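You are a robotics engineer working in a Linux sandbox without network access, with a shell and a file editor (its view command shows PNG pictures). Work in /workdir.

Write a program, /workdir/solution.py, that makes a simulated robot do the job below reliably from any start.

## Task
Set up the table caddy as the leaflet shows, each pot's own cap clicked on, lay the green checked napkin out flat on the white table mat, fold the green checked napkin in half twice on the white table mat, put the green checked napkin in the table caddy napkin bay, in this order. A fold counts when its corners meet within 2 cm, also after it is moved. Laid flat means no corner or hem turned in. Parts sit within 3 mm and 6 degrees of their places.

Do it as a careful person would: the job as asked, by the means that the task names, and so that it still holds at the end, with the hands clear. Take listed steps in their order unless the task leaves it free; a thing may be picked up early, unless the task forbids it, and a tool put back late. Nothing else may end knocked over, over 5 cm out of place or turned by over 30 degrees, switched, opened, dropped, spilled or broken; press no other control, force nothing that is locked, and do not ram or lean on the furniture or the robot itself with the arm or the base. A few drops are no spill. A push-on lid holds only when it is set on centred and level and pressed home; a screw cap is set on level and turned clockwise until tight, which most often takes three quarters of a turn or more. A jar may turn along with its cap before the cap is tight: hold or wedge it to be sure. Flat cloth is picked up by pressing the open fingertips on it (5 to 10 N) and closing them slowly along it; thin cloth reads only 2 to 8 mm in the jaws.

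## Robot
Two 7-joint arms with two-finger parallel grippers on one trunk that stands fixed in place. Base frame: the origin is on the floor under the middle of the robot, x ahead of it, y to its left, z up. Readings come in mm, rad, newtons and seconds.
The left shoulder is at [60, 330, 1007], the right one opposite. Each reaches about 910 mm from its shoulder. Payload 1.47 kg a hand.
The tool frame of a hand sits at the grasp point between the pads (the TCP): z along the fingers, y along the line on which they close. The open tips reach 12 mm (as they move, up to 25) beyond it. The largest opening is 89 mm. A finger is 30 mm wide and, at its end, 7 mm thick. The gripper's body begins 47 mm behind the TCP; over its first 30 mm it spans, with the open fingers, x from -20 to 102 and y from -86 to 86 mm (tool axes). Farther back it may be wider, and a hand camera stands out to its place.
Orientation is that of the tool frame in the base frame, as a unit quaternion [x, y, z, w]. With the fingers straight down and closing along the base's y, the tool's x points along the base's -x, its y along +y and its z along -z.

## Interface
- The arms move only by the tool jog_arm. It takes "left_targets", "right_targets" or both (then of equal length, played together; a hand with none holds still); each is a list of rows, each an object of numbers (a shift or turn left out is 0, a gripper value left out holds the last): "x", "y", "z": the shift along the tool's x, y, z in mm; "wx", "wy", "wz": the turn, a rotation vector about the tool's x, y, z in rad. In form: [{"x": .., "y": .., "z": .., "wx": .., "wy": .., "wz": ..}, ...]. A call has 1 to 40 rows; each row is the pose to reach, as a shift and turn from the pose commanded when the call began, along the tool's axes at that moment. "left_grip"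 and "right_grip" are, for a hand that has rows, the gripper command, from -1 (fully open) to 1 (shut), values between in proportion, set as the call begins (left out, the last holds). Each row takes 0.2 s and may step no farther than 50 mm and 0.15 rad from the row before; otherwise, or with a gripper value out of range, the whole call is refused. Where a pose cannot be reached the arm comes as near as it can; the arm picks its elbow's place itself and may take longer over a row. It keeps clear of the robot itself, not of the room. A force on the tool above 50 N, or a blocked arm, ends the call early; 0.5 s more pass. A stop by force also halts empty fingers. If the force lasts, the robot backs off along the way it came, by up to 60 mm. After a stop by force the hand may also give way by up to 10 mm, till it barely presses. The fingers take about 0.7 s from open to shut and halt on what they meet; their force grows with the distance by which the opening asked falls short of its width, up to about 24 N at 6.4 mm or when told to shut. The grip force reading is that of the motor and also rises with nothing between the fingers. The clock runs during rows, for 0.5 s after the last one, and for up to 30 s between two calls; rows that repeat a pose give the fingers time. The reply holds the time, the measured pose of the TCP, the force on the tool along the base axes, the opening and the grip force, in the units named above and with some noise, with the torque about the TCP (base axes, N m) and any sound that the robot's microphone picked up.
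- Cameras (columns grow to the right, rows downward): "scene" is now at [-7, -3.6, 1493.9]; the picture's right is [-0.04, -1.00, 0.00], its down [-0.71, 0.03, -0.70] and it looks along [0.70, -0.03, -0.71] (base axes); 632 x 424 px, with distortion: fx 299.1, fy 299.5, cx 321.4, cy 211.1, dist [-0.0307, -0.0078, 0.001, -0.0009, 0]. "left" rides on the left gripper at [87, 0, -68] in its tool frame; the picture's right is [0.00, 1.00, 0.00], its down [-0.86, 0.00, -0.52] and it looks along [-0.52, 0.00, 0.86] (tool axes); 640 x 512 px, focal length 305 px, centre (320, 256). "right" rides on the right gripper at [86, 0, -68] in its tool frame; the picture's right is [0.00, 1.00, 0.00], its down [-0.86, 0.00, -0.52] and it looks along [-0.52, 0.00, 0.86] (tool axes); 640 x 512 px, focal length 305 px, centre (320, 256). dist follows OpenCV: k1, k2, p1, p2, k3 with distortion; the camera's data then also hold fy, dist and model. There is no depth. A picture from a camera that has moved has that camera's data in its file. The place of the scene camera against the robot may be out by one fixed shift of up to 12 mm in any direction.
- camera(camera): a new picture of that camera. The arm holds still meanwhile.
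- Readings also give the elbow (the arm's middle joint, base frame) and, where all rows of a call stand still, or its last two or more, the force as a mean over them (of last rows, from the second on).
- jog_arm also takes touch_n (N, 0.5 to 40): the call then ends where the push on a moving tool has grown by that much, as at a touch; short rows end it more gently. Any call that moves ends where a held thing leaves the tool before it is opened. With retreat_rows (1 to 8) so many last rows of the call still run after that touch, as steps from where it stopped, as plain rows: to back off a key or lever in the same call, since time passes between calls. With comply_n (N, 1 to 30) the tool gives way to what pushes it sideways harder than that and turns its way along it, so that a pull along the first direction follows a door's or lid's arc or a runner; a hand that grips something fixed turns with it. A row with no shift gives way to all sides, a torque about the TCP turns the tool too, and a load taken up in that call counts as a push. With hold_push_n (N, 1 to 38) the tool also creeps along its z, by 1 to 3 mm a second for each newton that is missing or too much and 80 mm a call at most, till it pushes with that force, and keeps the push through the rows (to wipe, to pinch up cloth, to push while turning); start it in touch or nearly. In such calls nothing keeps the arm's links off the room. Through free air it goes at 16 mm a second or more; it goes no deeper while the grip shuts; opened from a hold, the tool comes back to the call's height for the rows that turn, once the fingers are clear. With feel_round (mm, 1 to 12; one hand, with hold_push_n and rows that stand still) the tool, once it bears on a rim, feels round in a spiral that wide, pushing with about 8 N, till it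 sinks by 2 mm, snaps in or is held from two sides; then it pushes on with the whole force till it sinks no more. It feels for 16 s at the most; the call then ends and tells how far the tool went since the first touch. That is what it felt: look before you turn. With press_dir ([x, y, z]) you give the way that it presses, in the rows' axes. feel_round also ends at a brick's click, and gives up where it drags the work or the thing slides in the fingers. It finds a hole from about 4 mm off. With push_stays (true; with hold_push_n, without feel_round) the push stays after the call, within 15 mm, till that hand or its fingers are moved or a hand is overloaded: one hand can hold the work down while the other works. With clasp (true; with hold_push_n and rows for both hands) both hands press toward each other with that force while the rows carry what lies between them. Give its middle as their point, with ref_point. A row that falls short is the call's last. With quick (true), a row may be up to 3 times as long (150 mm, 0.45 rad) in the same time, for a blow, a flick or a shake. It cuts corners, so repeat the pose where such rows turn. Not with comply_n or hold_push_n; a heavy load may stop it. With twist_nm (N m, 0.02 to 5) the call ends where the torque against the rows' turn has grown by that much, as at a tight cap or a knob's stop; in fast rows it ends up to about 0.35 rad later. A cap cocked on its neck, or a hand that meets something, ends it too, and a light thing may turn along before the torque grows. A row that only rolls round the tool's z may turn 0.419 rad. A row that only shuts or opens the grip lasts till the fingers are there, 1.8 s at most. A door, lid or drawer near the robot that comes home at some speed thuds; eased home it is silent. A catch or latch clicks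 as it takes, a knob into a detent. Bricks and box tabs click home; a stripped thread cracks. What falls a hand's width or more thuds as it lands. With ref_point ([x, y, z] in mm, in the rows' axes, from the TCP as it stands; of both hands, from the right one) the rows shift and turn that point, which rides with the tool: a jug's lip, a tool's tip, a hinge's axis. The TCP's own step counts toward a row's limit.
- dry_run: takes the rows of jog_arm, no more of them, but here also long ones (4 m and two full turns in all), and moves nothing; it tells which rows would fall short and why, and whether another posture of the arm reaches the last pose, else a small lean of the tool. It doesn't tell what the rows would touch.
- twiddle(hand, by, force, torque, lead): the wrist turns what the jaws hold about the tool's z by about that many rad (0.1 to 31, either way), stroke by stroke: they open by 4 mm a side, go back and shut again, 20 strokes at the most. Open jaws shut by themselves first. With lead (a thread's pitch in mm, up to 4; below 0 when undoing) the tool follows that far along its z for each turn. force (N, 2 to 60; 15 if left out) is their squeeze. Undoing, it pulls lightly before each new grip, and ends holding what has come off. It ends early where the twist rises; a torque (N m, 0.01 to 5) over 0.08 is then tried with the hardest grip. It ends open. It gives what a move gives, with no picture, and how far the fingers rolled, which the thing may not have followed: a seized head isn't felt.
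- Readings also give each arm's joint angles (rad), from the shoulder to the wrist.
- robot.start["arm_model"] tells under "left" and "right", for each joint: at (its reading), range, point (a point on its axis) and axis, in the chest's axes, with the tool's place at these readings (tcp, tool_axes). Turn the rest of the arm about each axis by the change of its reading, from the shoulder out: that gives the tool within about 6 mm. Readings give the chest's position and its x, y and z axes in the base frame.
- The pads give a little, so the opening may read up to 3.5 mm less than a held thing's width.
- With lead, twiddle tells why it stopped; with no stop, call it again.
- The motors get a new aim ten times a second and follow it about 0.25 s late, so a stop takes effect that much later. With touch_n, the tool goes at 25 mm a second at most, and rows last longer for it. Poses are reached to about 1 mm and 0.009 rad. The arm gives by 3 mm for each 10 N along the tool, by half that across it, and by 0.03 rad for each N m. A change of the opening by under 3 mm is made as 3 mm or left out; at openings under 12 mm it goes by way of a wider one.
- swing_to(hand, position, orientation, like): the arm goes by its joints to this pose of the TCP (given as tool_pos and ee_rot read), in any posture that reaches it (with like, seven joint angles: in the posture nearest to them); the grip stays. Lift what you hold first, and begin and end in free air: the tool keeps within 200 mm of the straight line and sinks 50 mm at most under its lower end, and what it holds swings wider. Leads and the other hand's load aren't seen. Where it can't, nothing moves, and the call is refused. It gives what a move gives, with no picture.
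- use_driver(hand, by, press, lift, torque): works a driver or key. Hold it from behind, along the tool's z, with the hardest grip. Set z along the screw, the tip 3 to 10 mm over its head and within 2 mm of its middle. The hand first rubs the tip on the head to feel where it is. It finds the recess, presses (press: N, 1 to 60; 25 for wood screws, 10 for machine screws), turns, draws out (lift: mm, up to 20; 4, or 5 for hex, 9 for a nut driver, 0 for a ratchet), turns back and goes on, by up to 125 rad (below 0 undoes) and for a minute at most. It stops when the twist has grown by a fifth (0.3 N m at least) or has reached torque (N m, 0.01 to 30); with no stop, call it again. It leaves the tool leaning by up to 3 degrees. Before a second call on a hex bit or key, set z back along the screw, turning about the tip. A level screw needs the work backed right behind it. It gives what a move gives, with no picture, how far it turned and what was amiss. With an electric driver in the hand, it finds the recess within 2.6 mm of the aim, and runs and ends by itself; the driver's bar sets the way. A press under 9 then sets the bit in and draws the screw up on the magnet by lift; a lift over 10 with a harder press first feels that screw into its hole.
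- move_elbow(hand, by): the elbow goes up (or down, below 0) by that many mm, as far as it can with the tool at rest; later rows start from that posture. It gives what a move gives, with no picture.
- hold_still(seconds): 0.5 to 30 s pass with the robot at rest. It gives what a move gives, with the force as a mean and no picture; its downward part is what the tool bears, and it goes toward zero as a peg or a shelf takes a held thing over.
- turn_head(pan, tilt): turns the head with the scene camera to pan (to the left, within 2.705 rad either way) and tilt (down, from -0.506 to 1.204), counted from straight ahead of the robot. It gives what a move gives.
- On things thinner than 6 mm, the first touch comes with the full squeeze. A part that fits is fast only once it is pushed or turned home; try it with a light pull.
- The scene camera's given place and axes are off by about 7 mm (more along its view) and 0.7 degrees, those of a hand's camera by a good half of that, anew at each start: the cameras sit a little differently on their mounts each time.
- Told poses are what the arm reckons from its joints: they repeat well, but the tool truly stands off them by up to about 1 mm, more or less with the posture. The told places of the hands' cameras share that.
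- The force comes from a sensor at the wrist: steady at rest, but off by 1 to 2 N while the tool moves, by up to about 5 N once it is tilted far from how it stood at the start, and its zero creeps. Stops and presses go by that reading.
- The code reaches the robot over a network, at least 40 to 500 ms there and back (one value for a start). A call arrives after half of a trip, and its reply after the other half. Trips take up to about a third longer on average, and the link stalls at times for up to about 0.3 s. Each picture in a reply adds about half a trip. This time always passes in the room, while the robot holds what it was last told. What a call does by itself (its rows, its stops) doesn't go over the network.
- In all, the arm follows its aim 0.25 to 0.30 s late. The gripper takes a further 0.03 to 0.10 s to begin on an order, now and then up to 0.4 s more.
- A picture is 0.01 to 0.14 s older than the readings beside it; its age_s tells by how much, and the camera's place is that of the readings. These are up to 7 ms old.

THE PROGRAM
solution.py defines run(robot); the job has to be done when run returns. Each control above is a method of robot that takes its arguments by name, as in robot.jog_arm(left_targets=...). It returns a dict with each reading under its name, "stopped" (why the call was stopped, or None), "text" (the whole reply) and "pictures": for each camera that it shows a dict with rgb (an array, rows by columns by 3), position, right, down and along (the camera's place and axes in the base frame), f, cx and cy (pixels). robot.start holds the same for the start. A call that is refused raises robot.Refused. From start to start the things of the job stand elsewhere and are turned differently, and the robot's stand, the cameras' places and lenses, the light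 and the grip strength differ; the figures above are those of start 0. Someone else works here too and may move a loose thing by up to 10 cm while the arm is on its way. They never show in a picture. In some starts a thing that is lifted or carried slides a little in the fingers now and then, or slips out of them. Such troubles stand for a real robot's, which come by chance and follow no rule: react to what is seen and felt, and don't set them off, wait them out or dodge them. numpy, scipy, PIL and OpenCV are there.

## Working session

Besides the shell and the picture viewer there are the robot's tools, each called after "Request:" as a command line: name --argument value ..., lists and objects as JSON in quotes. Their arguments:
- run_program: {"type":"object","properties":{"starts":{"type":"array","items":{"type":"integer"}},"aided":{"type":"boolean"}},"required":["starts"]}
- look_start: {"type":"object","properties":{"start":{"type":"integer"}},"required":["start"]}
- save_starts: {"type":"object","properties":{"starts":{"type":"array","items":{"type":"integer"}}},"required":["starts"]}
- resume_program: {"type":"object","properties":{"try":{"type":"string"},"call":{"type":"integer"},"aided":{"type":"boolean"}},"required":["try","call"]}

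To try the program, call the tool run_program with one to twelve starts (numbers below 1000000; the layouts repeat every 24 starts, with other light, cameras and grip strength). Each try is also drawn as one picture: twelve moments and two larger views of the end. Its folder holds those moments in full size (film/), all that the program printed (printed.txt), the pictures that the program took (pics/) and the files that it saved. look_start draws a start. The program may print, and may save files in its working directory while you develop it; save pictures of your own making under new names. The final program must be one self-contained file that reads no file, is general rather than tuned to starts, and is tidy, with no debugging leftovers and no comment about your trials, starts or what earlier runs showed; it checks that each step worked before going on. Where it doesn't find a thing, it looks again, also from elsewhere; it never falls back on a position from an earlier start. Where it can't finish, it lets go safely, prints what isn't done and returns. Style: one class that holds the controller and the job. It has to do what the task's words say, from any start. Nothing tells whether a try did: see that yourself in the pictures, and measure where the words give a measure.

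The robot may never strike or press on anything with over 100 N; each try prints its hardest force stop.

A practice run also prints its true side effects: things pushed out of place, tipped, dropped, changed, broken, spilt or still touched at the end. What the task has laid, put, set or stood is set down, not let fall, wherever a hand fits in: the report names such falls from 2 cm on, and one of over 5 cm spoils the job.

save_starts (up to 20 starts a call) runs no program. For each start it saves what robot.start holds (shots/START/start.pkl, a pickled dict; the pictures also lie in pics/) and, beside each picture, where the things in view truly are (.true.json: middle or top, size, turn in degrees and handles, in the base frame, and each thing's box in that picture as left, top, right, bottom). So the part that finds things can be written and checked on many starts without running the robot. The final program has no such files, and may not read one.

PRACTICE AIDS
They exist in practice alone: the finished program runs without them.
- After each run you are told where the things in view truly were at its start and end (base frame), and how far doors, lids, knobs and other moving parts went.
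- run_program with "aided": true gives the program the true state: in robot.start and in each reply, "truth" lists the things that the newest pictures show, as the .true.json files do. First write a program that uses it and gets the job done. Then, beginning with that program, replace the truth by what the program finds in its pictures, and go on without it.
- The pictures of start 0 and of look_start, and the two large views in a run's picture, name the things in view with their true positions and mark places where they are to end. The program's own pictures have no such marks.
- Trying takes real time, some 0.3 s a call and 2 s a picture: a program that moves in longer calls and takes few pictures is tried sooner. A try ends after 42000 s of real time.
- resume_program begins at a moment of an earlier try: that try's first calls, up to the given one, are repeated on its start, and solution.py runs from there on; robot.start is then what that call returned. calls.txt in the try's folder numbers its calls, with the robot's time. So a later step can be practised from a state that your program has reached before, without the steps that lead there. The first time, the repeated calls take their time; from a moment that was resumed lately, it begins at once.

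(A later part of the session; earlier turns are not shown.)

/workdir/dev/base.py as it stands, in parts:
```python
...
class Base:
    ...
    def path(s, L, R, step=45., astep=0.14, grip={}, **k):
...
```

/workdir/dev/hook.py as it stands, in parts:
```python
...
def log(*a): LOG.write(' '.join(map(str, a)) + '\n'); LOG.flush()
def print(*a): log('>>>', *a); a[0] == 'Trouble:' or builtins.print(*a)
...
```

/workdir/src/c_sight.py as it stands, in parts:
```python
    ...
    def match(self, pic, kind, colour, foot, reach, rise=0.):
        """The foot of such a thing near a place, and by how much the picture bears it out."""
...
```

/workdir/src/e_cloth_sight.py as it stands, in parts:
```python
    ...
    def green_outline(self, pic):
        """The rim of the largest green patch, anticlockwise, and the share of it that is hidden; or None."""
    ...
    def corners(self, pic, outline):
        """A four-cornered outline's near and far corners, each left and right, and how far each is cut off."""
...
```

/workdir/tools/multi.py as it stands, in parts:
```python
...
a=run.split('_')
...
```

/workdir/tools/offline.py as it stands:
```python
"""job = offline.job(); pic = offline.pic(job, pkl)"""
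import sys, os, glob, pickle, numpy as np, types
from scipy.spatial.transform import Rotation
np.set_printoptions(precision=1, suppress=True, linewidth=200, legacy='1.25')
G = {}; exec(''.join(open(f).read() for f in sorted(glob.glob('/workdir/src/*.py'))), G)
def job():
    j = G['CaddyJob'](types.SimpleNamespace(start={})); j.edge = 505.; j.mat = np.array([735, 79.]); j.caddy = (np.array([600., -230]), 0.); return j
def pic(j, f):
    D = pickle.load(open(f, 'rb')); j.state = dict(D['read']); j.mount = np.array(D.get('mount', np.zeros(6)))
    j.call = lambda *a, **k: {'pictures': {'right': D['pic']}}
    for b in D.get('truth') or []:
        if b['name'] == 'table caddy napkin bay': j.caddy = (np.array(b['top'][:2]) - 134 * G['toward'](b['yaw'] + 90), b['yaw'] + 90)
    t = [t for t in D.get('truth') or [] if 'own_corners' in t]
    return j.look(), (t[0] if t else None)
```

```bash
cd /workdir && cat > tools/f1.py <<'E'
import sys,glob,re,ast,numpy as np
R=[]
for run in sys.argv[1:]:
  for d in sorted(glob.glob(f'/workdir/runs/{int(run):03d}_*'),key=lambda d:int(re.findall(r'\d+',d)[-1])):
    K={}; P=[]; C=None
    for l in open(d+'/log.txt'):
        m=re.match(r'\s+napkin (\S+) (\[\[.*\]\]) (\S+) (\S+)',l)
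        if m and 'fold1' not in K: K[m[1]]=np.array(ast.literal_eval(m[2])); P=[] if m[1]=='flat' else P
        m=re.match(r'#\d+ t=\d+ shift<pinch l\[(.*?)\] w=(\S+) .* r\[(.*?)\] w=(\S+)',l)
        if m and 'fold1' not in K: P=[np.array(eval(m[1]))[:2],np.array(eval(m[3]))[:2],m[2],m[4]]
    if 'fold1' not in K or not P: continue
    A=K['flat']; F=K['fold1']; nl,nr,fl,fr=[np.argmax(A[:,:2]@v) for v in ([-1,1],[-1,-1],[1,1],[1,-1])]
    f=lambda v:','.join(f'{x:3.0f}' for x in v)
    r=np.r_[F[fl]-F[nl],F[fr]-F[nr],P[0]-(A[nl]+A[fl])[:2]/2,P[1]-(A[nr]+A[fr])[:2]/2, A[nl,1]-A[nr,1], A[fl,1]-A[fr,1], F[nl,1]-F[nr,1], F[fl,1]-F[fr,1]]
    R.append(r); print(f"{run}/{d.split('start')[-1]:>3} {nl}{nr}{fl}{fr} L {f(r[:3])} R {f(r[3:6])} pinchL {f(r[6:8])} R {f(r[8:10])} wid {f(r[10:])}",*P[2:])
R=np.array(R); R=R[np.abs(R[:,:6]).max(1)<15]; print(np.median(R,0).round(1), R.std(0).round(1))
E
python3 tools/f1.py 29 31 32 36
```

```text
29/ 48 3021 L   2, -6,  2 R   1, -8,  1 pinchL   2,-24 R  -4, 16 wid 329,325,333,335 2.4 2.1
29/ 49 3021 L   3, -2,  0 R   7, -3,  1 pinchL   2,-20 R   0, 22 wid 328,325,332,333 1.9 1.9
29/ 50 3021 L   1, -4,  3 R   5, -9,  2 pinchL   2,-20 R  -0, 20 wid 329,329,332,337 2.5 2.2
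29/ 51 3021 L   3, -5,  1 R   3, -8,  2 pinchL   0,-23 R  -1, 19 wid 325,329,333,336 2.0 2.0
29/ 53 3021 L   1, -2,  0 R   4, -5,  6 pinchL   2,-19 R   0, 18 wid 328,324,332,335 2.4 2.4
29/ 55 3021 L   3, -3,  2 R   3, -9,  2 pinchL   3,-23 R  -3, 16 wid 328,326,331,337 2.5 2.5
29/ 56 3021 L   2, -7,  0 R   2, -9,  3 pinchL   2,-24 R   0, 15 wid 327,324,332,334 2.0 2.0
29/ 57 3021 L   1, -3,  0 R   5, -5,  3 pinchL   3,-22 R   0, 16 wid 328,322,330,332 2.4 2.4
29/ 59 3021 L   2, -3,  1 R   3, -5,  1 pinchL   0,-22 R  -2, 19 wid 329,326,333,335 2.1 2.3
31/ 60 3021 L   2, -3,  0 R   3, -7,  2 pinchL   2,-20 R  -1, 17 wid 329,330,332,336 1.9 2.3
31/ 61 3021 L   1,  3,  0 R   5, -2,  2 pinchL   2,-20 R  -2, 20 wid 329,328,331,336 2.1 2.5
31/ 63 3021 L   3, -2,  0 R   0, -5,  8 pinchL   2,-22 R   2, 16 wid 329,327,331,334 2.2 2.2
31/ 64 3021 L   2,  0,  3 R   5, -7,  2 pinchL   2,-24 R  -2, 17 wid 326,332,331,338 2.0 2.0
31/ 65 3021 L   2, -5,  2 R   7, -5,  0 pinchL   2,-22 R  -0, 18 wid 329,324,333,333 1.9 1.9
31/ 66 3021 L   2,  0,  0 R   1, -3,  7 pinchL   2,-22 R  -1, 16 wid 332,327,332,335 1.9 1.9
31/ 68 3021 L   3, -3,  3 R   0, -6,  0 pinchL   2,-20 R   2, 16 wid 329,326,331,334 2.0 2.0
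31/ 70 3021 L   2,  0,  1 R   2, -3,  6 pinchL   0,-21 R  -1, 16 wid 329,324,331,334 2.2 2.2
31/ 71 3021 L   1, -3,  0 R   0, -3,  1 pinchL   2,-22 R  -2, 17 wid 327,321,331,331 1.9 1.9
32/ 72 3021 L   2, -2,  0 R   1, -5,  1 pinchL   7,-24 R  -2, 16 wid 330,329,332,335 2.1 2.1
32/ 74 3021 L   3, -1,  0 R   5, -5,  1 pinchL   2,-24 R  -1, 20 wid 329,329,332,336 1.9 1.9
32/ 75 3021 L   1, -2,  3 R   1, -4,  5 pinchL   6,-24 R   0, 16 wid 331,327,332,334 1.9 1.9
32/ 76 3021 L   2,  6,  0 R   4,  2,  3 pinchL   0,-21 R  -5, 19 wid 325,323,330,334 2.0 2.0
32/ 77 3021 L   2,  1,  3 R   6, -3,  2 pinchL   4,-26 R  -1, 18 wid 330,325,331,335 2.0 2.0
32/ 78 3021 L   0, -3,  0 R   3, -6,  4 pinchL   4,-24 R  -4, 18 wid 329,330,333,336 2.0 2.0
32/ 80 3021 L   0,  0,  3 R   8, -1,  1 pinchL   4,-20 R  -4, 20 wid 330,326,333,334 1.9 1.9
32/ 81 3021 L   1,  0,  1 R   3, -5,  1 pinchL   4,-24 R   2, 18 wid 330,328,331,336 1.9 1.9
32/ 82 3021 L   0,  0,  1 R   3,  0,  1 pinchL   2,-23 R  -4, 18 wid 327,327,332,332 2.0 2.0
32/ 83 3021 L  -1, -1,  6 R   8,  0,  0 pinchL   2,-26 R  -2, 18 wid 332,330,334,333 2.1 2.1
36/ 93 3021 L   1,  1,  1 R   3, -2,  4 pinchL   4,-19 R  -2, 16 wid 328,325,330,333 2.0 2.0
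36/ 94 3021 L   2, -2,  0 R   1, -7,  2 pinchL   3,-22 R  -0, 18 wid 330,330,332,337 2.0 2.0
36/ 95 3021 L   1, -2,  0 R   2, -4,  1 pinchL   4,-22 R  -4, 20 wid 331,327,332,334 2.4 2.0
36/ 96 3021 L   3, -2,  0 R   3, -7,  0 pinchL   6,-22 R  -4, 16 wid 329,326,331,336 2.0 2.0
36/ 97 3021 L   3,  0,  1 R   4, -4,  2 pinchL   2,-22 R  -3, 18 wid 329,330,331,335 2.1 2.1
36/ 98 3021 L   2, -3,  4 R  -3, -2, 11 pinchL   6,-20 R   1, 16 wid 331,320,332,331 1.9 2.6
36/ 99 3021 L   1, -1,  0 R   3,  1, 11 pinchL   6,-24 R   0, 20 wid 333,327,336,334 2.3 2.3
36/100 3021 L   1, -1,  0 R   0, -1,  3 pinchL   3,-22 R  -2, 20 wid 330,326,334,334 2.2 2.2
36/101 3021 L   3, -1,  0 R   2, -2,  7 pinchL   4,-22 R   1, 18 wid 330,328,333,334 2.1 2.1
36/102 3021 L   1,  1,  3 R   6,  0,  3 pinchL   6,-23 R  -2, 16 wid 328,327,332,333 1.9 1.9
36/104 3021 L   0,  0,  1 R   7, -1,  0 pinchL   4,-24 R  -2, 18 wid 330,326,332,333 2.1 2.1
[  2.   -2.    1.    3.   -4.    2.    2.5 -22.5  -1.   18.  329.  327.
 332.  334. ] [1.  2.4 1.5 2.4 2.8 2.8 1.7 1.8 1.8 1.5 1.7 2.6 1.2 1.6]
```

```bash
cd /workdir && python3 tools/multi.py 36_100_98_94_96 4 1.9 630,860,-70,170 fold2 end^ >/dev/null; python3 tools/multi.py 36_100_98_94_96 4 1.9 630,860,-70,170 fold2; cp view/a.png view/b1.png; python3 tools/multi.py 36_100_98_94_97 4 1.9 650,880,-360,-120 _end; python3 -c "
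import cv2,numpy as np
cv2.imwrite('view/a.png',np.vstack([cv2.imread(f'view/{n}.png') for n in ('b1','a')]))"
```

```text
(no output)
```

View /workdir/view/a.png

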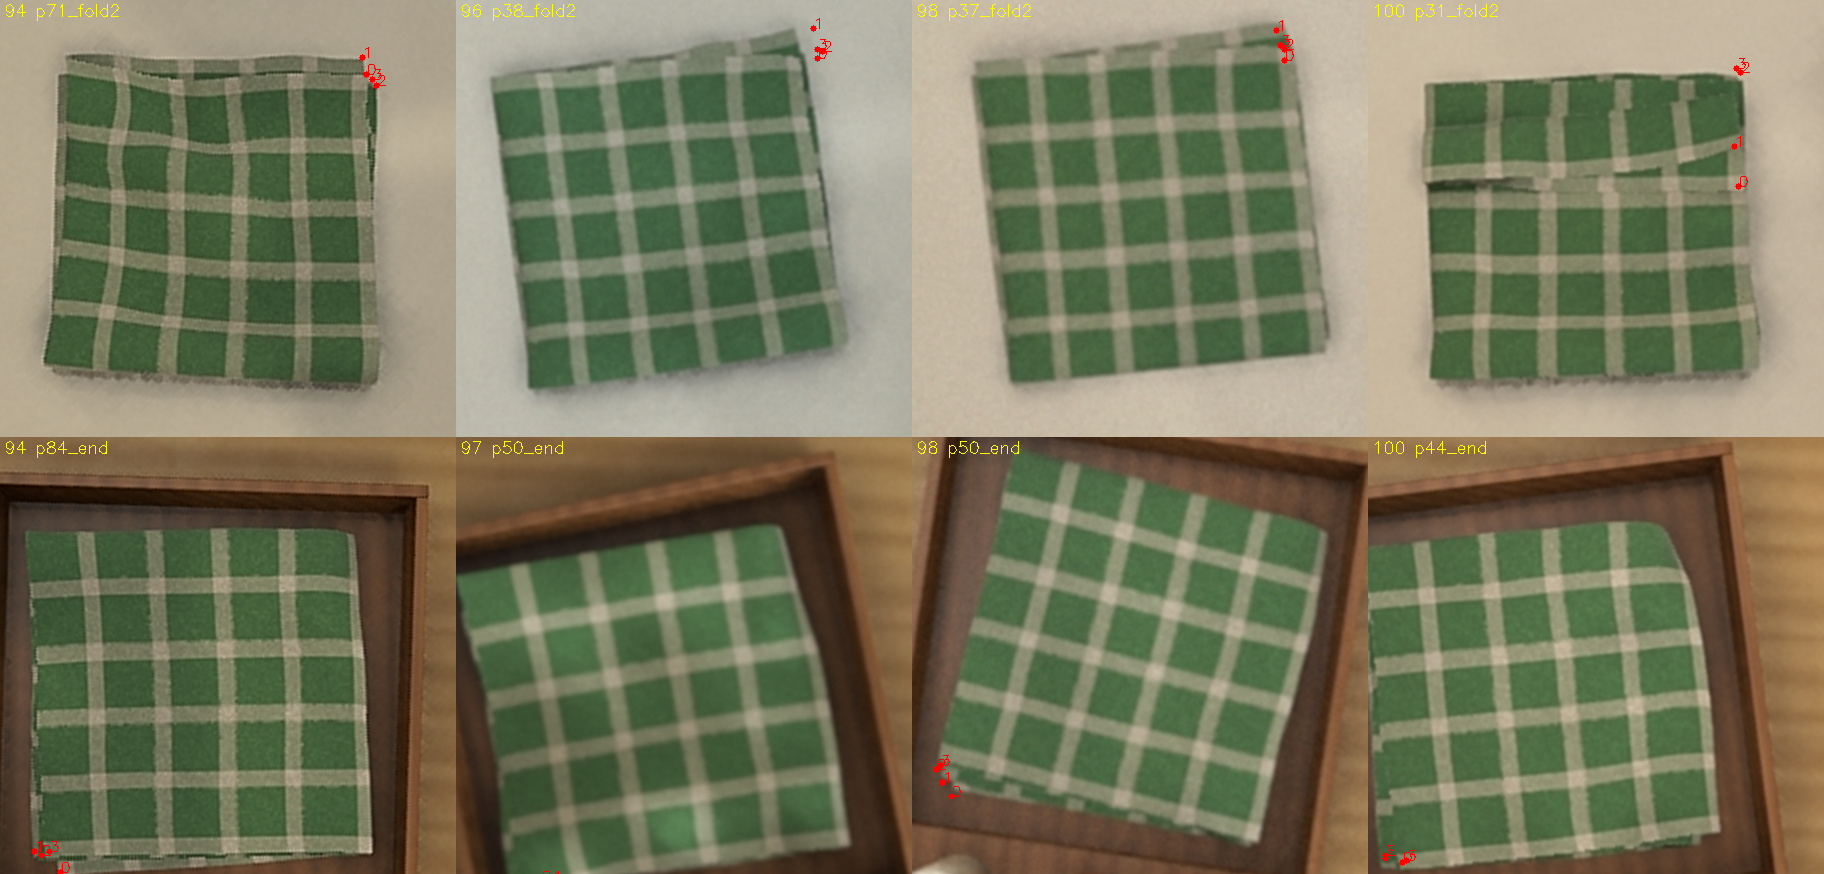

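```bash
cd /workdir && grep -l "settle_fold" runs/0{28,29,31,32}*/log.txt; for f in $(grep -l "settle_fold" runs/0{28,29,31,32}*/log.txt); do echo $f; grep -n "napkin fold2\|napkin edge \|napkin end\|settle_fold\|scoop" $f | grep -v swing | cut -c1-150 | awk '/shift<scoop|napkin|settle/' | head -9; done
```

```text
runs/029_start51/log.txt
runs/029_start55/log.txt
runs/029_start59/log.txt
runs/031_start60/log.txt
runs/031_start68/log.txt
runs/032_start72/log.txt
runs/032_start74/log.txt
runs/032_start75/log.txt
runs/032_start76/log.txt
runs/032_start77/log.txt
runs/032_start78/log.txt
runs/032_start80/log.txt
runs/032_start81/log.txt
runs/032_start82/log.txt
runs/032_start83/log.txt
runs/029_start51/log.txt
112:#93 t=217 shift<scoop l[522,119,761,90,50,0] w=2.4 Fz=0.0 e=125 r[518,-8,764,-83,48,18] w=2.0 Fz=0.4 e=-122
118:   napkin fold2 [[818.0, -26.0, 744.0], [830.0, -22.0, 743.0], [818.0, -29.0, 742.0], [823.0, -26.0, 741.0]] 0.27 764.0
127:   napkin edge [[638.0, -29.0, 744.0], [651.0, -25.0, 743.0], [639.0, -32.0, 742.0], [644.0, -29.0, 741.0]] 0.26 760.0
147:#115 t=275 move<settle_fold r[577,50,763,97,44,18] w=3.6 Fz=0.5 e=-130
148:#116 t=277 move<settle_fold r[541,51,870,96,39,18] w=29.6 Fz=0.9 e=-184
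151:   napkin fold2 [[709.0, -30.0, 746.0], [718.0, -29.0, 744.0], [711.0, -27.0, 742.0], [707.0, -28.0, 741.0]] 0.26 753.0
160:   napkin edge [[646.0, -25.0, 745.0], [656.0, -24.0, 744.0], [650.0, -22.0, 742.0], [645.0, -24.0, 741.0]] 0.27 752.0
176:#133 t=320 move<settle_fold r[576,53,763,97,44,18] w=3.6 Fz=0.8 e=-128
177:#134 t=322 move<settle_fold r[541,52,869,96,39,17] w=29.6 Fz=0.3 e=-181
runs/029_start55/log.txt
112:#93 t=240 shift<scoop l[521,133,760,90,50,0] w=2.2 Fz=-0.4 e=128 r[518,5,764,-82,49,18] w=2.2 Fz=-0.1 e=-117
118:   napkin fold2 [[817.0, -1.0, 744.0], [836.0, -1.0, 741.0], [822.0, -9.0, 742.0], [827.0, -6.0, 741.0]] 0.26 765.0
127:   napkin edge [[637.0, -5.0, 744.0], [656.0, -6.0, 741.0], [642.0, -13.0, 742.0], [648.0, -10.0, 741.0]] 0.27 765.0
147:#115 t=306 move<settle_fold r[576,69,763,97,44,18] w=3.6 Fz=-0.2 e=-123
148:#116 t=309 move<settle_fold r[541,70,869,96,39,17] w=29.5 Fz=0.2 e=-168
151:   napkin fold2 [[710.0, -4.0, 744.0], [723.0, -7.0, 743.0], [716.0, -7.0, 742.0], [710.0, -9.0, 741.0]] 0.27 753.0
160:   napkin edge [[646.0, -5.0, 744.0], [660.0, -7.0, 743.0], [654.0, -7.0, 742.0], [647.0, -10.0, 741.0]] 0.27 752.0
176:#133 t=357 move<settle_fold r[577,69,764,97,44,18] w=3.2 Fz=0.0 e=-124
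177:#134 t=360 move<settle_fold r[540,70,870,96,39,18] w=30.2 Fz=0.4 e=-169
runs/029_start59/log.txt
112:#93 t=239 shift<scoop l[521,110,762,90,50,0] w=2.1 Fz=-0.5 e=114 r[518,-17,764,-83,48,18] w=2.1 Fz=-1.2 e=-124
118:   napkin fold2 [[810.0, -31.0, 744.0], [824.0, -26.0, 743.0], [824.0, -35.0, 743.0], [827.0, -32.0, 741.0]] 0.25 757.0
127:   napkin edge [[634.0, -25.0, 744.0], [648.0, -21.0, 743.0], [647.0, -29.0, 743.0], [651.0, -27.0, 741.0]] 0.26 753.0
147:#115 t=308 move<settle_fold r[576,51,763,97,44,18] w=13.1 Fz=-0.7 e=-128
148:#116 t=311 move<settle_fold r[540,51,870,96,39,18] w=30.4 Fz=-1.0 e=-183
151:   napkin fold2 [[698.0, -27.0, 756.0], [701.0, -20.0, 741.0], [685.0, -27.0, 741.0], [681.0, -31.0, 741.0]] 0.25 759.0
161:   napkin edge [[640.0, -26.0, 755.0], [656.0, -19.0, 752.0], [658.0, -19.0, 741.0], [647.0, -29.0, 741.0]] 0.26 756.0
177:#133 t=362 move<settle_fold r[575,56,763,97,44,18] w=10.3 Fz=-0.9 e=-126
178:#134 t=365 move<settle_fold r[539,57,870,96,39,18] w=29.7 Fz=-1.0 e=-182
runs/031_start60/log.txt
226:#178 t=356 shift<scoop l[522,112,761,90,50,0] w=1.9 Fz=0.6 e=115 r[519,-19,764,-82,48,18] w=1.9 Fz=0.6 e=-126
232:   napkin fold2 [[828.0, -12.0, 743.0], [844.0, -11.0, 741.0], [821.0, -19.0, 741.0], [824.0, -17.0, 741.0]] 0.27 759.0
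237:   napkin fold2 [[828.0, -12.0, 743.0], [844.0, -11.0, 741.0], [821.0, -19.0, 741.0], [824.0, -17.0, 741.0]] 0.27 759.0
246:   napkin edge [[649.0, -23.0, 743.0], [664.0, -22.0, 741.0], [641.0, -30.0, 741.0], [645.0, -28.0, 741.0]] 0.26 760.0
251:#196 t=397 shift<scoop r[519,50,765,98,48,18] w=13.3 Fz=0.7 e=-100
253:#198 t=404 move<settle_fold r[578,49,763,97,44,18] w=12.9 Fz=0.5 e=-128
254:#199 t=407 move<settle_fold r[541,50,870,96,39,18] w=30.0 Fz=0.2 e=-185
257:   napkin fold2 [[734.0, -15.0, 741.0], [729.0, 20.0, 741.0], [717.0, -19.0, 741.0], [703.0, -33.0, 741.0]] 0.28 763.0
runs/031_start68/log.txt
225:#178 t=340 shift<scoop l[522,112,761,90,50,0] w=2.0 Fz=-0.7 e=115 r[519,-16,764,-83,49,18] w=2.0 Fz=-0.2 e=-125
231:   napkin fold2 [[824.0, -24.0, 743.0], [838.0, -16.0, 745.0], [820.0, -25.0, 742.0], [824.0, -22.0, 741.0]] 0.26 761.0
236:   napkin fold2 [[824.0, -24.0, 743.0], [838.0, -16.0, 745.0], [820.0, -25.0, 742.0], [824.0, -22.0, 741.0]] 0.26 761.0
245:   napkin edge [[643.0, -29.0, 743.0], [656.0, -22.0, 745.0], [639.0, -31.0, 742.0], [643.0, -27.0, 741.0]] 0.26 758.0
250:#196 t=380 shift<scoop r[519,49,764,97,49,18] w=2.8 Fz=0.1 e=-100
252:#198 t=387 move<settle_fold r[577,48,764,97,44,18] w=2.8 Fz=0.0 e=-128
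253:#199 t=389 move<settle_fold r[540,48,870,96,38,17] w=29.5 Fz=-0.2 e=-186
256:   napkin fold2 [[698.0, -23.0, 744.0], [723.0, -22.0, 744.0], [717.0, -25.0, 741.0], [699.0, -28.0, 741.0]] 0.25 778.0
265:   napkin edge [[636.0, -29.0, 748.0], [658.0, -30.0, 745.0], [653.0, -31.0, 742.0], [636.0, -35.0, 741.0]] 0.26 760.0
runs/032_start72/log.txt
111:#92 t=218 shift<scoop l[523,112,761,90,50,0] w=2.1 Fz=-0.2 e=122 r[520,-15,765,-83,49,18] w=2.1 Fz=-0.3 e=-126
117:   napkin fold2 [[817.0, -25.0, 744.0], [833.0, -22.0, 741.0], [828.0, -28.0, 741.0], [830.0, -26.0, 741.0]] 0.27 754.0
128:   napkin edge [[682.0, 39.0, 744.0], [689.0, 53.0, 741.0], [691.0, 45.0, 741.0], [690.0, 48.0, 741.0]] 0.27 755.0
143:#112 t=273 move<settle_fold r[577,21,762,96,44,18] w=2.8 Fz=-0.5 e=-134
144:#113 t=275 move<settle_fold r[542,21,871,96,21,5] w=29.7 Fz=-0.3 e=-196
147:   napkin fold2 [[742.0, 37.0, 761.0], [740.0, 43.0, 741.0], [728.0, 27.0, 741.0], [700.0, 17.0, 741.0]] 0.26 763.0
157:   napkin edge [[669.0, 43.0, 749.0], [674.0, 52.0, 741.0], [674.0, 53.0, 741.0], [631.0, 36.0, 741.0]] 0.27 752.0
167:#128 t=310 move<settle_fold r[577,25,763,97,44,18] w=3.7 Fz=0.0 e=-137
168:#129 t=314 move<settle_fold r[542,25,870,96,22,5] w=30.4 Fz=-0.2 e=-192
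runs/032_start74/log.txt
111:#92 t=223 shift<scoop l[521,118,761,90,50,0] w=10.3 Fz=-0.2 e=117 r[518,-19,765,-82,49,18] w=1.9 Fz=-0.4 e=-125
117:   napkin fold2 [[810.0, -30.0, 743.0], [821.0, -28.0, 742.0], [815.0, -35.0, 741.0], [815.0, -32.0, 741.0]] 0.27 754.0
128:   napkin edge [[684.0, 44.0, 743.0], [689.0, 53.0, 742.0], [691.0, 44.0, 741.0], [689.0, 47.0, 741.0]] 0.27 753.0
143:#112 t=280 move<settle_fold r[576,25,764,97,44,18] w=2.7 Fz=-0.3 e=-138
144:#113 t=283 move<settle_fold r[539,25,869,96,21,5] w=29.6 Fz=-0.8 e=-191
147:   napkin fold2 [[746.0, 48.0, 758.0], [741.0, 54.0, 741.0], [744.0, 42.0, 741.0], [679.0, 27.0, 741.0]] 0.26 763.0
157:   napkin edge [[675.0, 54.0, 757.0], [673.0, 62.0, 741.0], [675.0, 50.0, 741.0], [610.0, 33.0, 741.0]] 0.27 760.0
171:#130 t=321 move<settle_fold r[576,29,763,97,44,18] w=12.2 Fz=-0.2 e=-138
172:#131 t=324 move<settle_fold r[540,30,870,96,23,5] w=30.0 Fz=-0.1 e=-181
runs/032_start75/log.txt
111:#92 t=223 shift<scoop l[522,117,762,90,50,0] w=1.9 Fz=-0.9 e=124 r[518,-8,764,-83,49,18] w=1.9 Fz=-0.2 e=-122
117:   napkin fold2 [[813.0, -23.0, 744.0], [816.0, -21.0, 744.0], [817.0, -25.0, 743.0], [819.0, -24.0, 741.0]] 0.26 753.0
128:   napkin edge [[686.0, 44.0, 744.0], [686.0, 48.0, 744.0], [691.0, 46.0, 743.0], [692.0, 49.0, 741.0]] 0.27 753.0
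143:#112 t=280 move<settle_fold r[576,25,763,97,44,18] w=2.7 Fz=0.1 e=-137
144:#113 t=283 move<settle_fold r[540,24,869,96,22,5] w=29.7 Fz=-0.4 e=-191
147:   napkin fold2 [[743.0, 43.0, 744.0], [740.0, 45.0, 741.0], [712.0, 20.0, 740.0], [687.0, 17.0, 742.0]] 0.25 762.0
157:   napkin edge [[666.0, 61.0, 743.0], [663.0, 65.0, 741.0], [648.0, 35.0, 741.0], [622.0, 29.0, 741.0]] 0.25 760.0
167:#128 t=320 move<settle_fold r[576,35,764,97,44,18] w=2.7 Fz=-0.1 e=-138
168:#129 t=323 move<settle_fold r[541,35,870,96,25,7] w=30.0 Fz=-0.3 e=-182
runs/032_start76/log.txt
111:#92 t=213 shift<scoop l[519,114,762,90,50,0] w=2.0 Fz=-1.6 e=123 r[516,-12,763,-82,49,18] w=2.0 Fz=-0.3 e=-123
117:   napkin fold2 [[807.0, -36.0, 744.0], [807.0, -37.0, 743.0], [811.0, -41.0, 742.0], [806.0, -38.0, 741.0]] 0.26 768.0
128:   napkin edge [[682.0, 62.0, 744.0], [683.0, 61.0, 743.0], [689.0, 63.0, 742.0], [684.0, 61.0, 741.0]] 0.26 768.0
143:#112 t=268 move<settle_fold r[573,31,763,97,44,18] w=2.3 Fz=-0.7 e=-135
144:#113 t=271 move<settle_fold r[539,31,870,96,22,5] w=29.6 Fz=-0.7 e=-188
147:   napkin fold2 [[743.0, 59.0, 749.0], [742.0, 64.0, 741.0], [748.0, 59.0, 741.0], [684.0, 42.0, 741.0]] 0.26 774.0
157:   napkin edge [[663.0, 55.0, 745.0], [663.0, 60.0, 741.0], [669.0, 55.0, 741.0], [604.0, 36.0, 741.0]] 0.26 773.0
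167:#128 t=305 move<settle_fold r[574,30,764,97,44,18] w=2.3 Fz=-0.5 e=-136
168:#129 t=308 move<settle_fold r[539,30,870,96,22,5] w=29.6 Fz=-0.4 e=-188
runs/032_start77/log.txt
111:#92 t=212 shift<scoop l[521,115,761,90,50,0] w=2.0 Fz=-0.6 e=122 r[518,-14,764,-82,49,18] w=2.0 Fz=0.0 e=-124
117:   napkin fold2 [[807.0, -33.0, 744.0], [808.0, -35.0, 743.0], [815.0, -36.0, 742.0], [814.0, -33.0, 741.0]] 0.26 754.0
128:   napkin edge [[685.0, 32.0, 744.0], [687.0, 31.0, 743.0], [692.0, 36.0, 742.0], [689.0, 37.0, 741.0]] 0.27 754.0
143:#112 t=265 move<settle_fold r[577,17,763,97,44,18] w=2.9 Fz=0.3 e=-139
144:#113 t=268 move<settle_fold r[540,18,870,96,20,3] w=29.6 Fz=-0.3 e=-194
147:   napkin fold2 [[747.0, 33.0, 747.0], [742.0, 38.0, 741.0], [721.0, 16.0, 741.0], [689.0, 28.0, 742.0]] 0.25 767.0
157:   napkin edge [[678.0, 36.0, 749.0], [675.0, 42.0, 743.0], [657.0, 19.0, 741.0], [623.0, 33.0, 742.0]] 0.26 762.0
167:#128 t=300 move<settle_fold r[575,17,763,97,44,18] w=3.2 Fz=0.2 e=-143
168:#129 t=303 move<settle_fold r[540,18,870,96,20,4] w=30.4 Fz=-0.7 e=-194
runs/032_start78/log.txt
112:#92 t=216 shift<scoop l[521,115,761,90,50,0] w=2.3 Fz=0.5 e=116 r[518,-14,764,-82,48,18] w=2.0 Fz=-2.2 e=-126
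118:   napkin fold2 [[818.0, -6.0, 744.0], [830.0, -1.0, 741.0], [815.0, -17.0, 741.0], [817.0, -16.0, 741.0]] 0.26 761.0
130:   napkin edge [[677.0, 87.0, 744.0], [676.0, 100.0, 741.0], [688.0, 81.0, 741.0], [687.0, 84.0, 741.0]] 0.27 761.0
145:#112 t=270 move<settle_fold r[576,37,765,97,44,18] w=2.3 Fz=-2.2 e=-134
146:#113 t=273 move<settle_fold r[541,37,869,96,25,7] w=30.4 Fz=-1.6 e=-181
149:   napkin fold2 [[745.0, 74.0, 741.0], [726.0, 60.0, 741.0], [740.0, 40.0, 741.0], [678.0, 29.0, 741.0]] 0.26 761.0
159:   napkin edge [[668.0, 78.0, 742.0], [666.0, 88.0, 741.0], [676.0, 71.0, 741.0], [601.0, 37.0, 740.0]] 0.26 760.0
169:#128 t=309 move<settle_fold r[575,32,763,97,44,17] w=2.3 Fz=-2.2 e=-133
170:#129 t=311 move<settle_fold r[541,31,870,96,24,6] w=29.6 Fz=-1.1 e=-186
runs/032_start80/log.txt
111:#92 t=226 shift<scoop l[522,113,762,90,50,0] w=10.9 Fz=-0.2 e=120 r[519,-14,764,-83,48,18] w=1.9 Fz=-0.4 e=-124
117:   napkin fold2 [[828.0, -13.0, 746.0], [833.0, -16.0, 742.0], [826.0, -16.0, 742.0], [826.0, -16.0, 741.0]] 0.27 753.0
128:   napkin edge [[683.0, 59.0, 746.0], [688.0, 63.0, 742.0], [684.0, 56.0, 742.0], [684.0, 57.0, 741.0]] 0.27 753.0
143:#112 t=285 move<settle_fold r[577,24,763,96,43,18] w=2.4 Fz=-0.2 e=-138
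144:#113 t=287 move<settle_fold r[540,25,870,96,22,5] w=29.6 Fz=-0.3 e=-193
147:   napkin fold2 [[750.0, 56.0, 747.0], [751.0, 61.0, 742.0], [748.0, 61.0, 741.0], [682.0, 36.0, 741.0]] 0.27 753.0
157:   napkin edge [[669.0, 65.0, 747.0], [671.0, 69.0, 742.0], [668.0, 69.0, 741.0], [602.0, 44.0, 741.0]] 0.27 752.0
167:#128 t=323 move<settle_fold r[577,31,764,97,44,18] w=3.2 Fz=0.2 e=-136
168:#129 t=326 move<settle_fold r[541,33,870,96,24,6] w=30.1 Fz=-0.1 e=-184
runs/032_start81/log.txt
111:#92 t=206 shift<scoop l[522,113,761,90,50,0] w=1.9 Fz=-0.3 e=115 r[519,-15,764,-82,48,18] w=1.9 Fz=1.5 e=-125
117:   napkin fold2 [[810.0, -35.0, 744.0], [824.0, -30.0, 742.0], [819.0, -32.0, 742.0], [819.0, -30.0, 741.0]] 0.27 760.0
128:   napkin edge [[688.0, 32.0, 744.0], [690.0, 47.0, 742.0], [690.0, 41.0, 742.0], [688.0, 42.0, 741.0]] 0.27 759.0
143:#112 t=260 move<settle_fold r[578,20,763,97,43,17] w=2.9 Fz=1.9 e=-137
144:#113 t=262 move<settle_fold r[541,20,870,96,21,4] w=29.6 Fz=1.2 e=-197
147:   napkin fold2 [[749.0, 36.0, 754.0], [742.0, 52.0, 741.0], [731.0, 36.0, 741.0], [721.0, 17.0, 741.0]] 0.27 772.0
157:   napkin edge [[674.0, 34.0, 753.0], [673.0, 52.0, 741.0], [670.0, 51.0, 741.0], [648.0, 19.0, 741.0]] 0.27 772.0
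167:#128 t=295 move<settle_fold r[576,17,763,97,43,18] w=2.9 Fz=2.2 e=-137
168:#129 t=298 move<settle_fold r[542,17,871,96,20,4] w=30.1 Fz=1.8 e=-201
runs/032_start82/log.txt
119:#98 t=215 shift<scoop l[521,110,761,90,50,0] w=2.0 Fz=0.1 e=120 r[518,-15,765,-83,49,18] w=2.0 Fz=0.1 e=-124
125:   napkin fold2 [[821.0, -28.0, 744.0], [827.0, -23.0, 743.0], [820.0, -27.0, 741.0], [821.0, -26.0, 741.0]] 0.27 753.0
136:   napkin edge [[685.0, 52.0, 744.0], [686.0, 59.0, 743.0], [685.0, 51.0, 741.0], [685.0, 52.0, 741.0]] 0.27 752.0
151:#118 t=268 move<settle_fold r[576,22,763,97,44,18] w=2.3 Fz=0.1 e=-139
152:#119 t=271 move<settle_fold r[541,22,870,96,21,4] w=29.6 Fz=0.1 e=-193
155:   napkin fold2 [[749.0, 49.0, 758.0], [749.0, 50.0, 746.0], [738.0, 40.0, 740.0], [684.0, 35.0, 741.0]] 0.26 758.0
165:   napkin edge [[675.0, 57.0, 743.0], [678.0, 61.0, 741.0], [673.0, 60.0, 741.0], [610.0, 40.0, 740.0]] 0.27 750.0
175:#134 t=303 move<settle_fold r[577,27,763,97,44,18] w=3.2 Fz=0.9 e=-136
176:#135 t=306 move<settle_fold r[540,27,870,96,22,5] w=30.0 Fz=0.8 e=-190
runs/032_start83/log.txt
111:#92 t=211 shift<scoop l[522,111,761,90,50,0] w=2.1 Fz=0.4 e=113 r[518,-17,765,-83,49,18] w=2.1 Fz=0.9 e=-125
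117:   napkin fold2 [[818.0, -31.0, 746.0], [825.0, -26.0, 747.0], [822.0, -33.0, 745.0], [823.0, -34.0, 741.0]] 0.26 755.0
128:   napkin edge [[688.0, 26.0, 746.0], [688.0, 35.0, 747.0], [692.0, 27.0, 745.0], [693.0, 28.0, 741.0]] 0.27 752.0
143:#112 t=262 move<settle_fold r[577,18,762,97,44,17] w=2.7 Fz=0.8 e=-140
144:#113 t=264 move<settle_fold r[540,17,870,96,20,4] w=29.6 Fz=-0.6 e=-198
147:   napkin fold2 [[744.0, 27.0, 750.0], [738.0, 30.0, 741.0], [718.0, 11.0, 741.0], [709.0, 0.0, 741.0]] 0.26 762.0
157:   napkin edge [[669.0, 28.0, 750.0], [669.0, 31.0, 741.0], [671.0, 25.0, 741.0], [641.0, 8.0, 741.0]] 0.26 757.0
167:#128 t=301 move<settle_fold r[577,15,763,97,43,18] w=3.6 Fz=0.9 e=-141
168:#129 t=304 move<settle_fold r[541,15,869,96,20,4] w=29.6 Fz=-0.2 e=-197
```

```bash
cd /workdir && for s in 93 94 95 96 97 98 99 100 101 102 104; do echo -n "$s: "; sed -n '/ROUND/,/fetched/p' runs/036_start$s/log.txt | awk '/napkin look_down/{n=$0} /shift<pinch/{if(!(k++%2)){split(n,a,"\\], \\[");  printf "c3 %s ", substr(a[4],1,13); printf "%s %s %s | ", $4,$5,$6} else printf "%s ; ", $5}'; echo; done
```

```text
93: c3 684.0, -146.0 r[693,-176,750,-6,0,0] w=2.3 Fz=4.4 | w=2.3 ; 
94: c3 662.0, -146.0 r[684,-169,750,-2,0,0] w=1.4 Fz=6.9 | w=0.7 ; c3 662.0, -145.0 r[678,-167,750,-2,0,0] w=2.4 Fz=6.6 | w=2.4 ; 
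95: c3 673.0, -185.0 r[695,-211,749,2,0,0] w=0.4 Fz=7.0 | w=0.0 ; c3 674.0, -190.0 r[689,-213,750,2,0,0] w=2.9 Fz=7.2 | w=2.4 ; 
96: c3 663.0, -141.0 r[669,-177,750,-6,1,0] w=2.4 Fz=8.0 | w=2.4 ; 
97: c3 640.0, -168.0 r[659,-190,749,12,0,0] w=0.4 Fz=3.9 | w=0.0 ; c3 639.0, -166.0 r[668,-190,750,12,0,0] w=2.5 Fz=3.9 | w=2.5 ; 
98: c3 707.0, -135.0 r[709,-171,751,-9,0,0] w=1.9 Fz=4.3 | w=1.9 ; 
99: c3 671.0, -124.0 r[690,-155,752,-10,0,0] w=9.2 Fz=7.6 | w=4.4 ; 
100: c3 657.0, -140.0 r[682,-163,750,8,0,0] w=2.9 Fz=7.2 | w=2.2 ; 
101: c3 692.0, -167.0 r[715,-198,750,0,0,0] w=2.1 Fz=6.7 | w=2.1 ; 
102: c3 645.0, -149.0 r[673,-172,750,6,0,0] w=8.7 Fz=6.8 | w=1.9 ; 
104: c3 659.0, -169.0 r[688,-187,749,9,0,0] w=0.0 Fz=7.0 | w=0.0 ; c3 660.0, -166.0 r[689,-193,750,9,0,0] w=2.4 Fz=7.1 | w=2.4 ; 
```

```bash
cd /workdir && cat > tools/cuts.py <<'E'
import sys,re; sys.path.insert(0,'/workdir/tools')
from offline import *
for run in sys.argv[1:]:
  for d in sorted(glob.glob(f'/workdir/runs/{int(run):03d}_*'),key=lambda d:int(re.findall(r'\d+',d)[-1])):
    out=[]
    for f in sorted(glob.glob(d+'/p*.pkl'),key=lambda f:int(re.findall(r'/p(\d+)',f)[-1])):
        if not f.endswith(('_laid.pkl','_flat.pkl')): continue
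        j=job(); p,t=pic(j,f)
        try:
            o=j.green_outline(p)[0]; c,cut=j.corners(p,o)
            A=np.array(t['own_corners']); idx=[np.argmax(A[:,:2]@v) for v in ([-1,1],[-1,-1],[1,1],[1,-1])]
            flat='flat' in f
            s=min(np.linalg.norm(A[i]-A[i-1]) for i in range(4)) if flat else np.linalg.norm(A[idx[2]]-A[idx[3]])
            out.append(('F' if flat else 'L')+''.join(map(str,idx))+'['+','.join(f'{x:.0f}' for x in (cut.ravel() if flat else cut[1]))+f']{s:.0f}')
        except Exception as e: out.append('?')
    if out: print(run,d.split('start')[-1],*out[:6])
E
python3 tools/cuts.py 28 29 31 32 36
```

```text
28 12 L3021[4,4]326 F3021[2,4,5,4]325 L3021[3,4]328 F3021[1,4,3,3]328
28 13 L3021[3,3]329 F3021[1,4,3,5]326 L0132[1,6]297 L2310[7,1]314 L1203[1,9]307 F1203[9,4,2,9]297
28 14 L3021[0,1]327 F3021[2,2,1,2]325 L2310[1,4]324 F2310[3,2,3,5]324 L0312[6,5]318 L1203[1,14]183
28 15 L3021[3,6]324 F3021[2,4,5,5]322 L3021[3,7]284 L0132[3,3]280 L3021[4,5]321 L2310[2,1]245
28 16 L1203[3,1]285 F1203[4,3,5,4]285 L1203[3,7]287 F1203[3,5,4,8]289 L1203[3,8]289 F1203[1,6,4,7]288
28 17 L3021[9,2]327 F3021[4,5,8,3]303 L3021[2,2]329 F3021[2,3,6,2]325 L3021[2,2]303 L1203[1,11]292
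28 18 L3021[10,2]320 L2310[5,5]310 F2310[2,4,7,4]309 L2310[4,1]317 F2310[1,4,4,3]315 L0312[1,3]308
28 19 L3021[4,3]328 F3021[1,2,4,3]327 L2310[10,4]294 F2310[2,1,11,6]291 L2310[12,4]295 F2310[2,2,13,6]294
28 20 L3021[2,5]328 F3021[1,2,4,6]325 L1203[15,10]261 F1203[3,3,3,13]305 L1203[2,8]310 F1203[10,3,4,14]309
28 21 L3021[2,3]325 F3021[2,4,2,5]326 L3021[5,10]298 L2130[2,1]323 L3201[2,3]268 L0312[3,6]329
28 22 L3021[0,3]328 F3021[2,1,3,3]327 L0132[2,4]308 L2130[2,2]278
28 23 L1203[4,8]198 F1203[19,4,2,11]198 ?
29 48 L3021[1,4]329 F3021[1,5,2,5]325
29 49 L3021[1,5]329 F3021[3,3,3,6]325
29 50 L3021[1,4]333 F3021[2,3,1,5]329
29 51 L3021[2,5]331 F3021[1,2,4,3]325
29 52 L3021[5,8]313 F3021[2,3,4,10]309 L3021[2,8]295 F3021[1,2,4,2]287
29 53 L3021[3,5]329 F3021[1,3,5,6]324
29 54 L3021[0,10]311 F3021[2,3,0,12]309 L3021[3,12]317 F3021[3,3,1,11]316
29 55 L3021[2,4]329 F3021[1,3,2,4]326
29 56 L3021[0,3]330 F3021[1,2,2,3]324
29 57 L3021[2,1]323 F3021[1,4,3,1]322
29 58 L3021[11,8]309 F3021[2,3,2,9]303 L3021[2,10]316 F3021[1,1,3,10]316
29 59 L3021[4,3]328 F3021[1,3,4,3]326
31 60 L3021[4,7]332 F3021[3,2,3,6]329
31 61 L3021[4,8]329 F3021[3,3,4,4]328
31 63 L3021[4,15]329 F3021[1,1,2,3]327
31 64 L3021[2,5]335 F3021[1,4,1,4]326
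31 65 L3021[5,9]327 F3021[1,3,3,3]324
31 66 L3021[4,9]332 F3021[2,3,2,4]327
31 68 L3021[1,4]329 F3021[3,2,3,4]326
31 70 L3021[3,23]331 F3021[2,3,4,4]324
31 71 L3021[2,3]325 F3021[2,2,2,3]321
32 72 L3021[1,15]331 F3021[1,2,2,4]329
32 73 L3021[2,17]314 F3021[1,2,2,12]313 L3021[3,18]316 F3021[2,0,2,13]314
32 74 L3021[1,9]329 F3021[2,3,2,4]329
32 75 L3021[1,28]329 F3021[2,2,2,4]327
32 76 L3021[2,2]325 F3021[3,3,2,2]323
32 77 L3021[1,9]325 F3021[2,2,1,5]325
32 78 L3021[2,4]331 F3021[2,1,4,3]329
32 80 L3021[2,2]326 F3021[2,4,1,6]326
32 81 L3021[3,4]328 F3021[3,2,2,3]328
32 82 L3021[10,2]295 F3021[1,1,2,1]327
32 83 L3021[1,3]330 F3021[3,1,1,5]330
36 93 L3021[1,15]326 F3021[4,1,1,2]325
36 94 L3021[3,5]330 F3021[3,2,2,4]330
36 95 L3021[5,1]330 F3021[1,2,4,3]327
36 96 L3021[2,16]328 F3021[1,1,3,2]326
36 97 L3021[4,2]329 F3021[2,1,1,4]329
36 98 L3021[4,5]323 F3021[1,2,3,2]320
36 99 L3021[6,14]327 F3021[2,2,5,2]327
36 100 L3021[2,3]326 F3021[2,1,2,4]326
36 101 L3021[3,11]329 F3021[1,2,2,5]328 L0312[12,9]313
36 102 L3021[2,10]328 F3021[1,2,2,4]327
36 103 L3021[3,14]322 L3021[1,1]327 F3021[1,2,4,5]199 L3021[3,15]328 L2310[3,15]312
36 104 L3021[3,8]328 F3021[2,1,2,3]326
```

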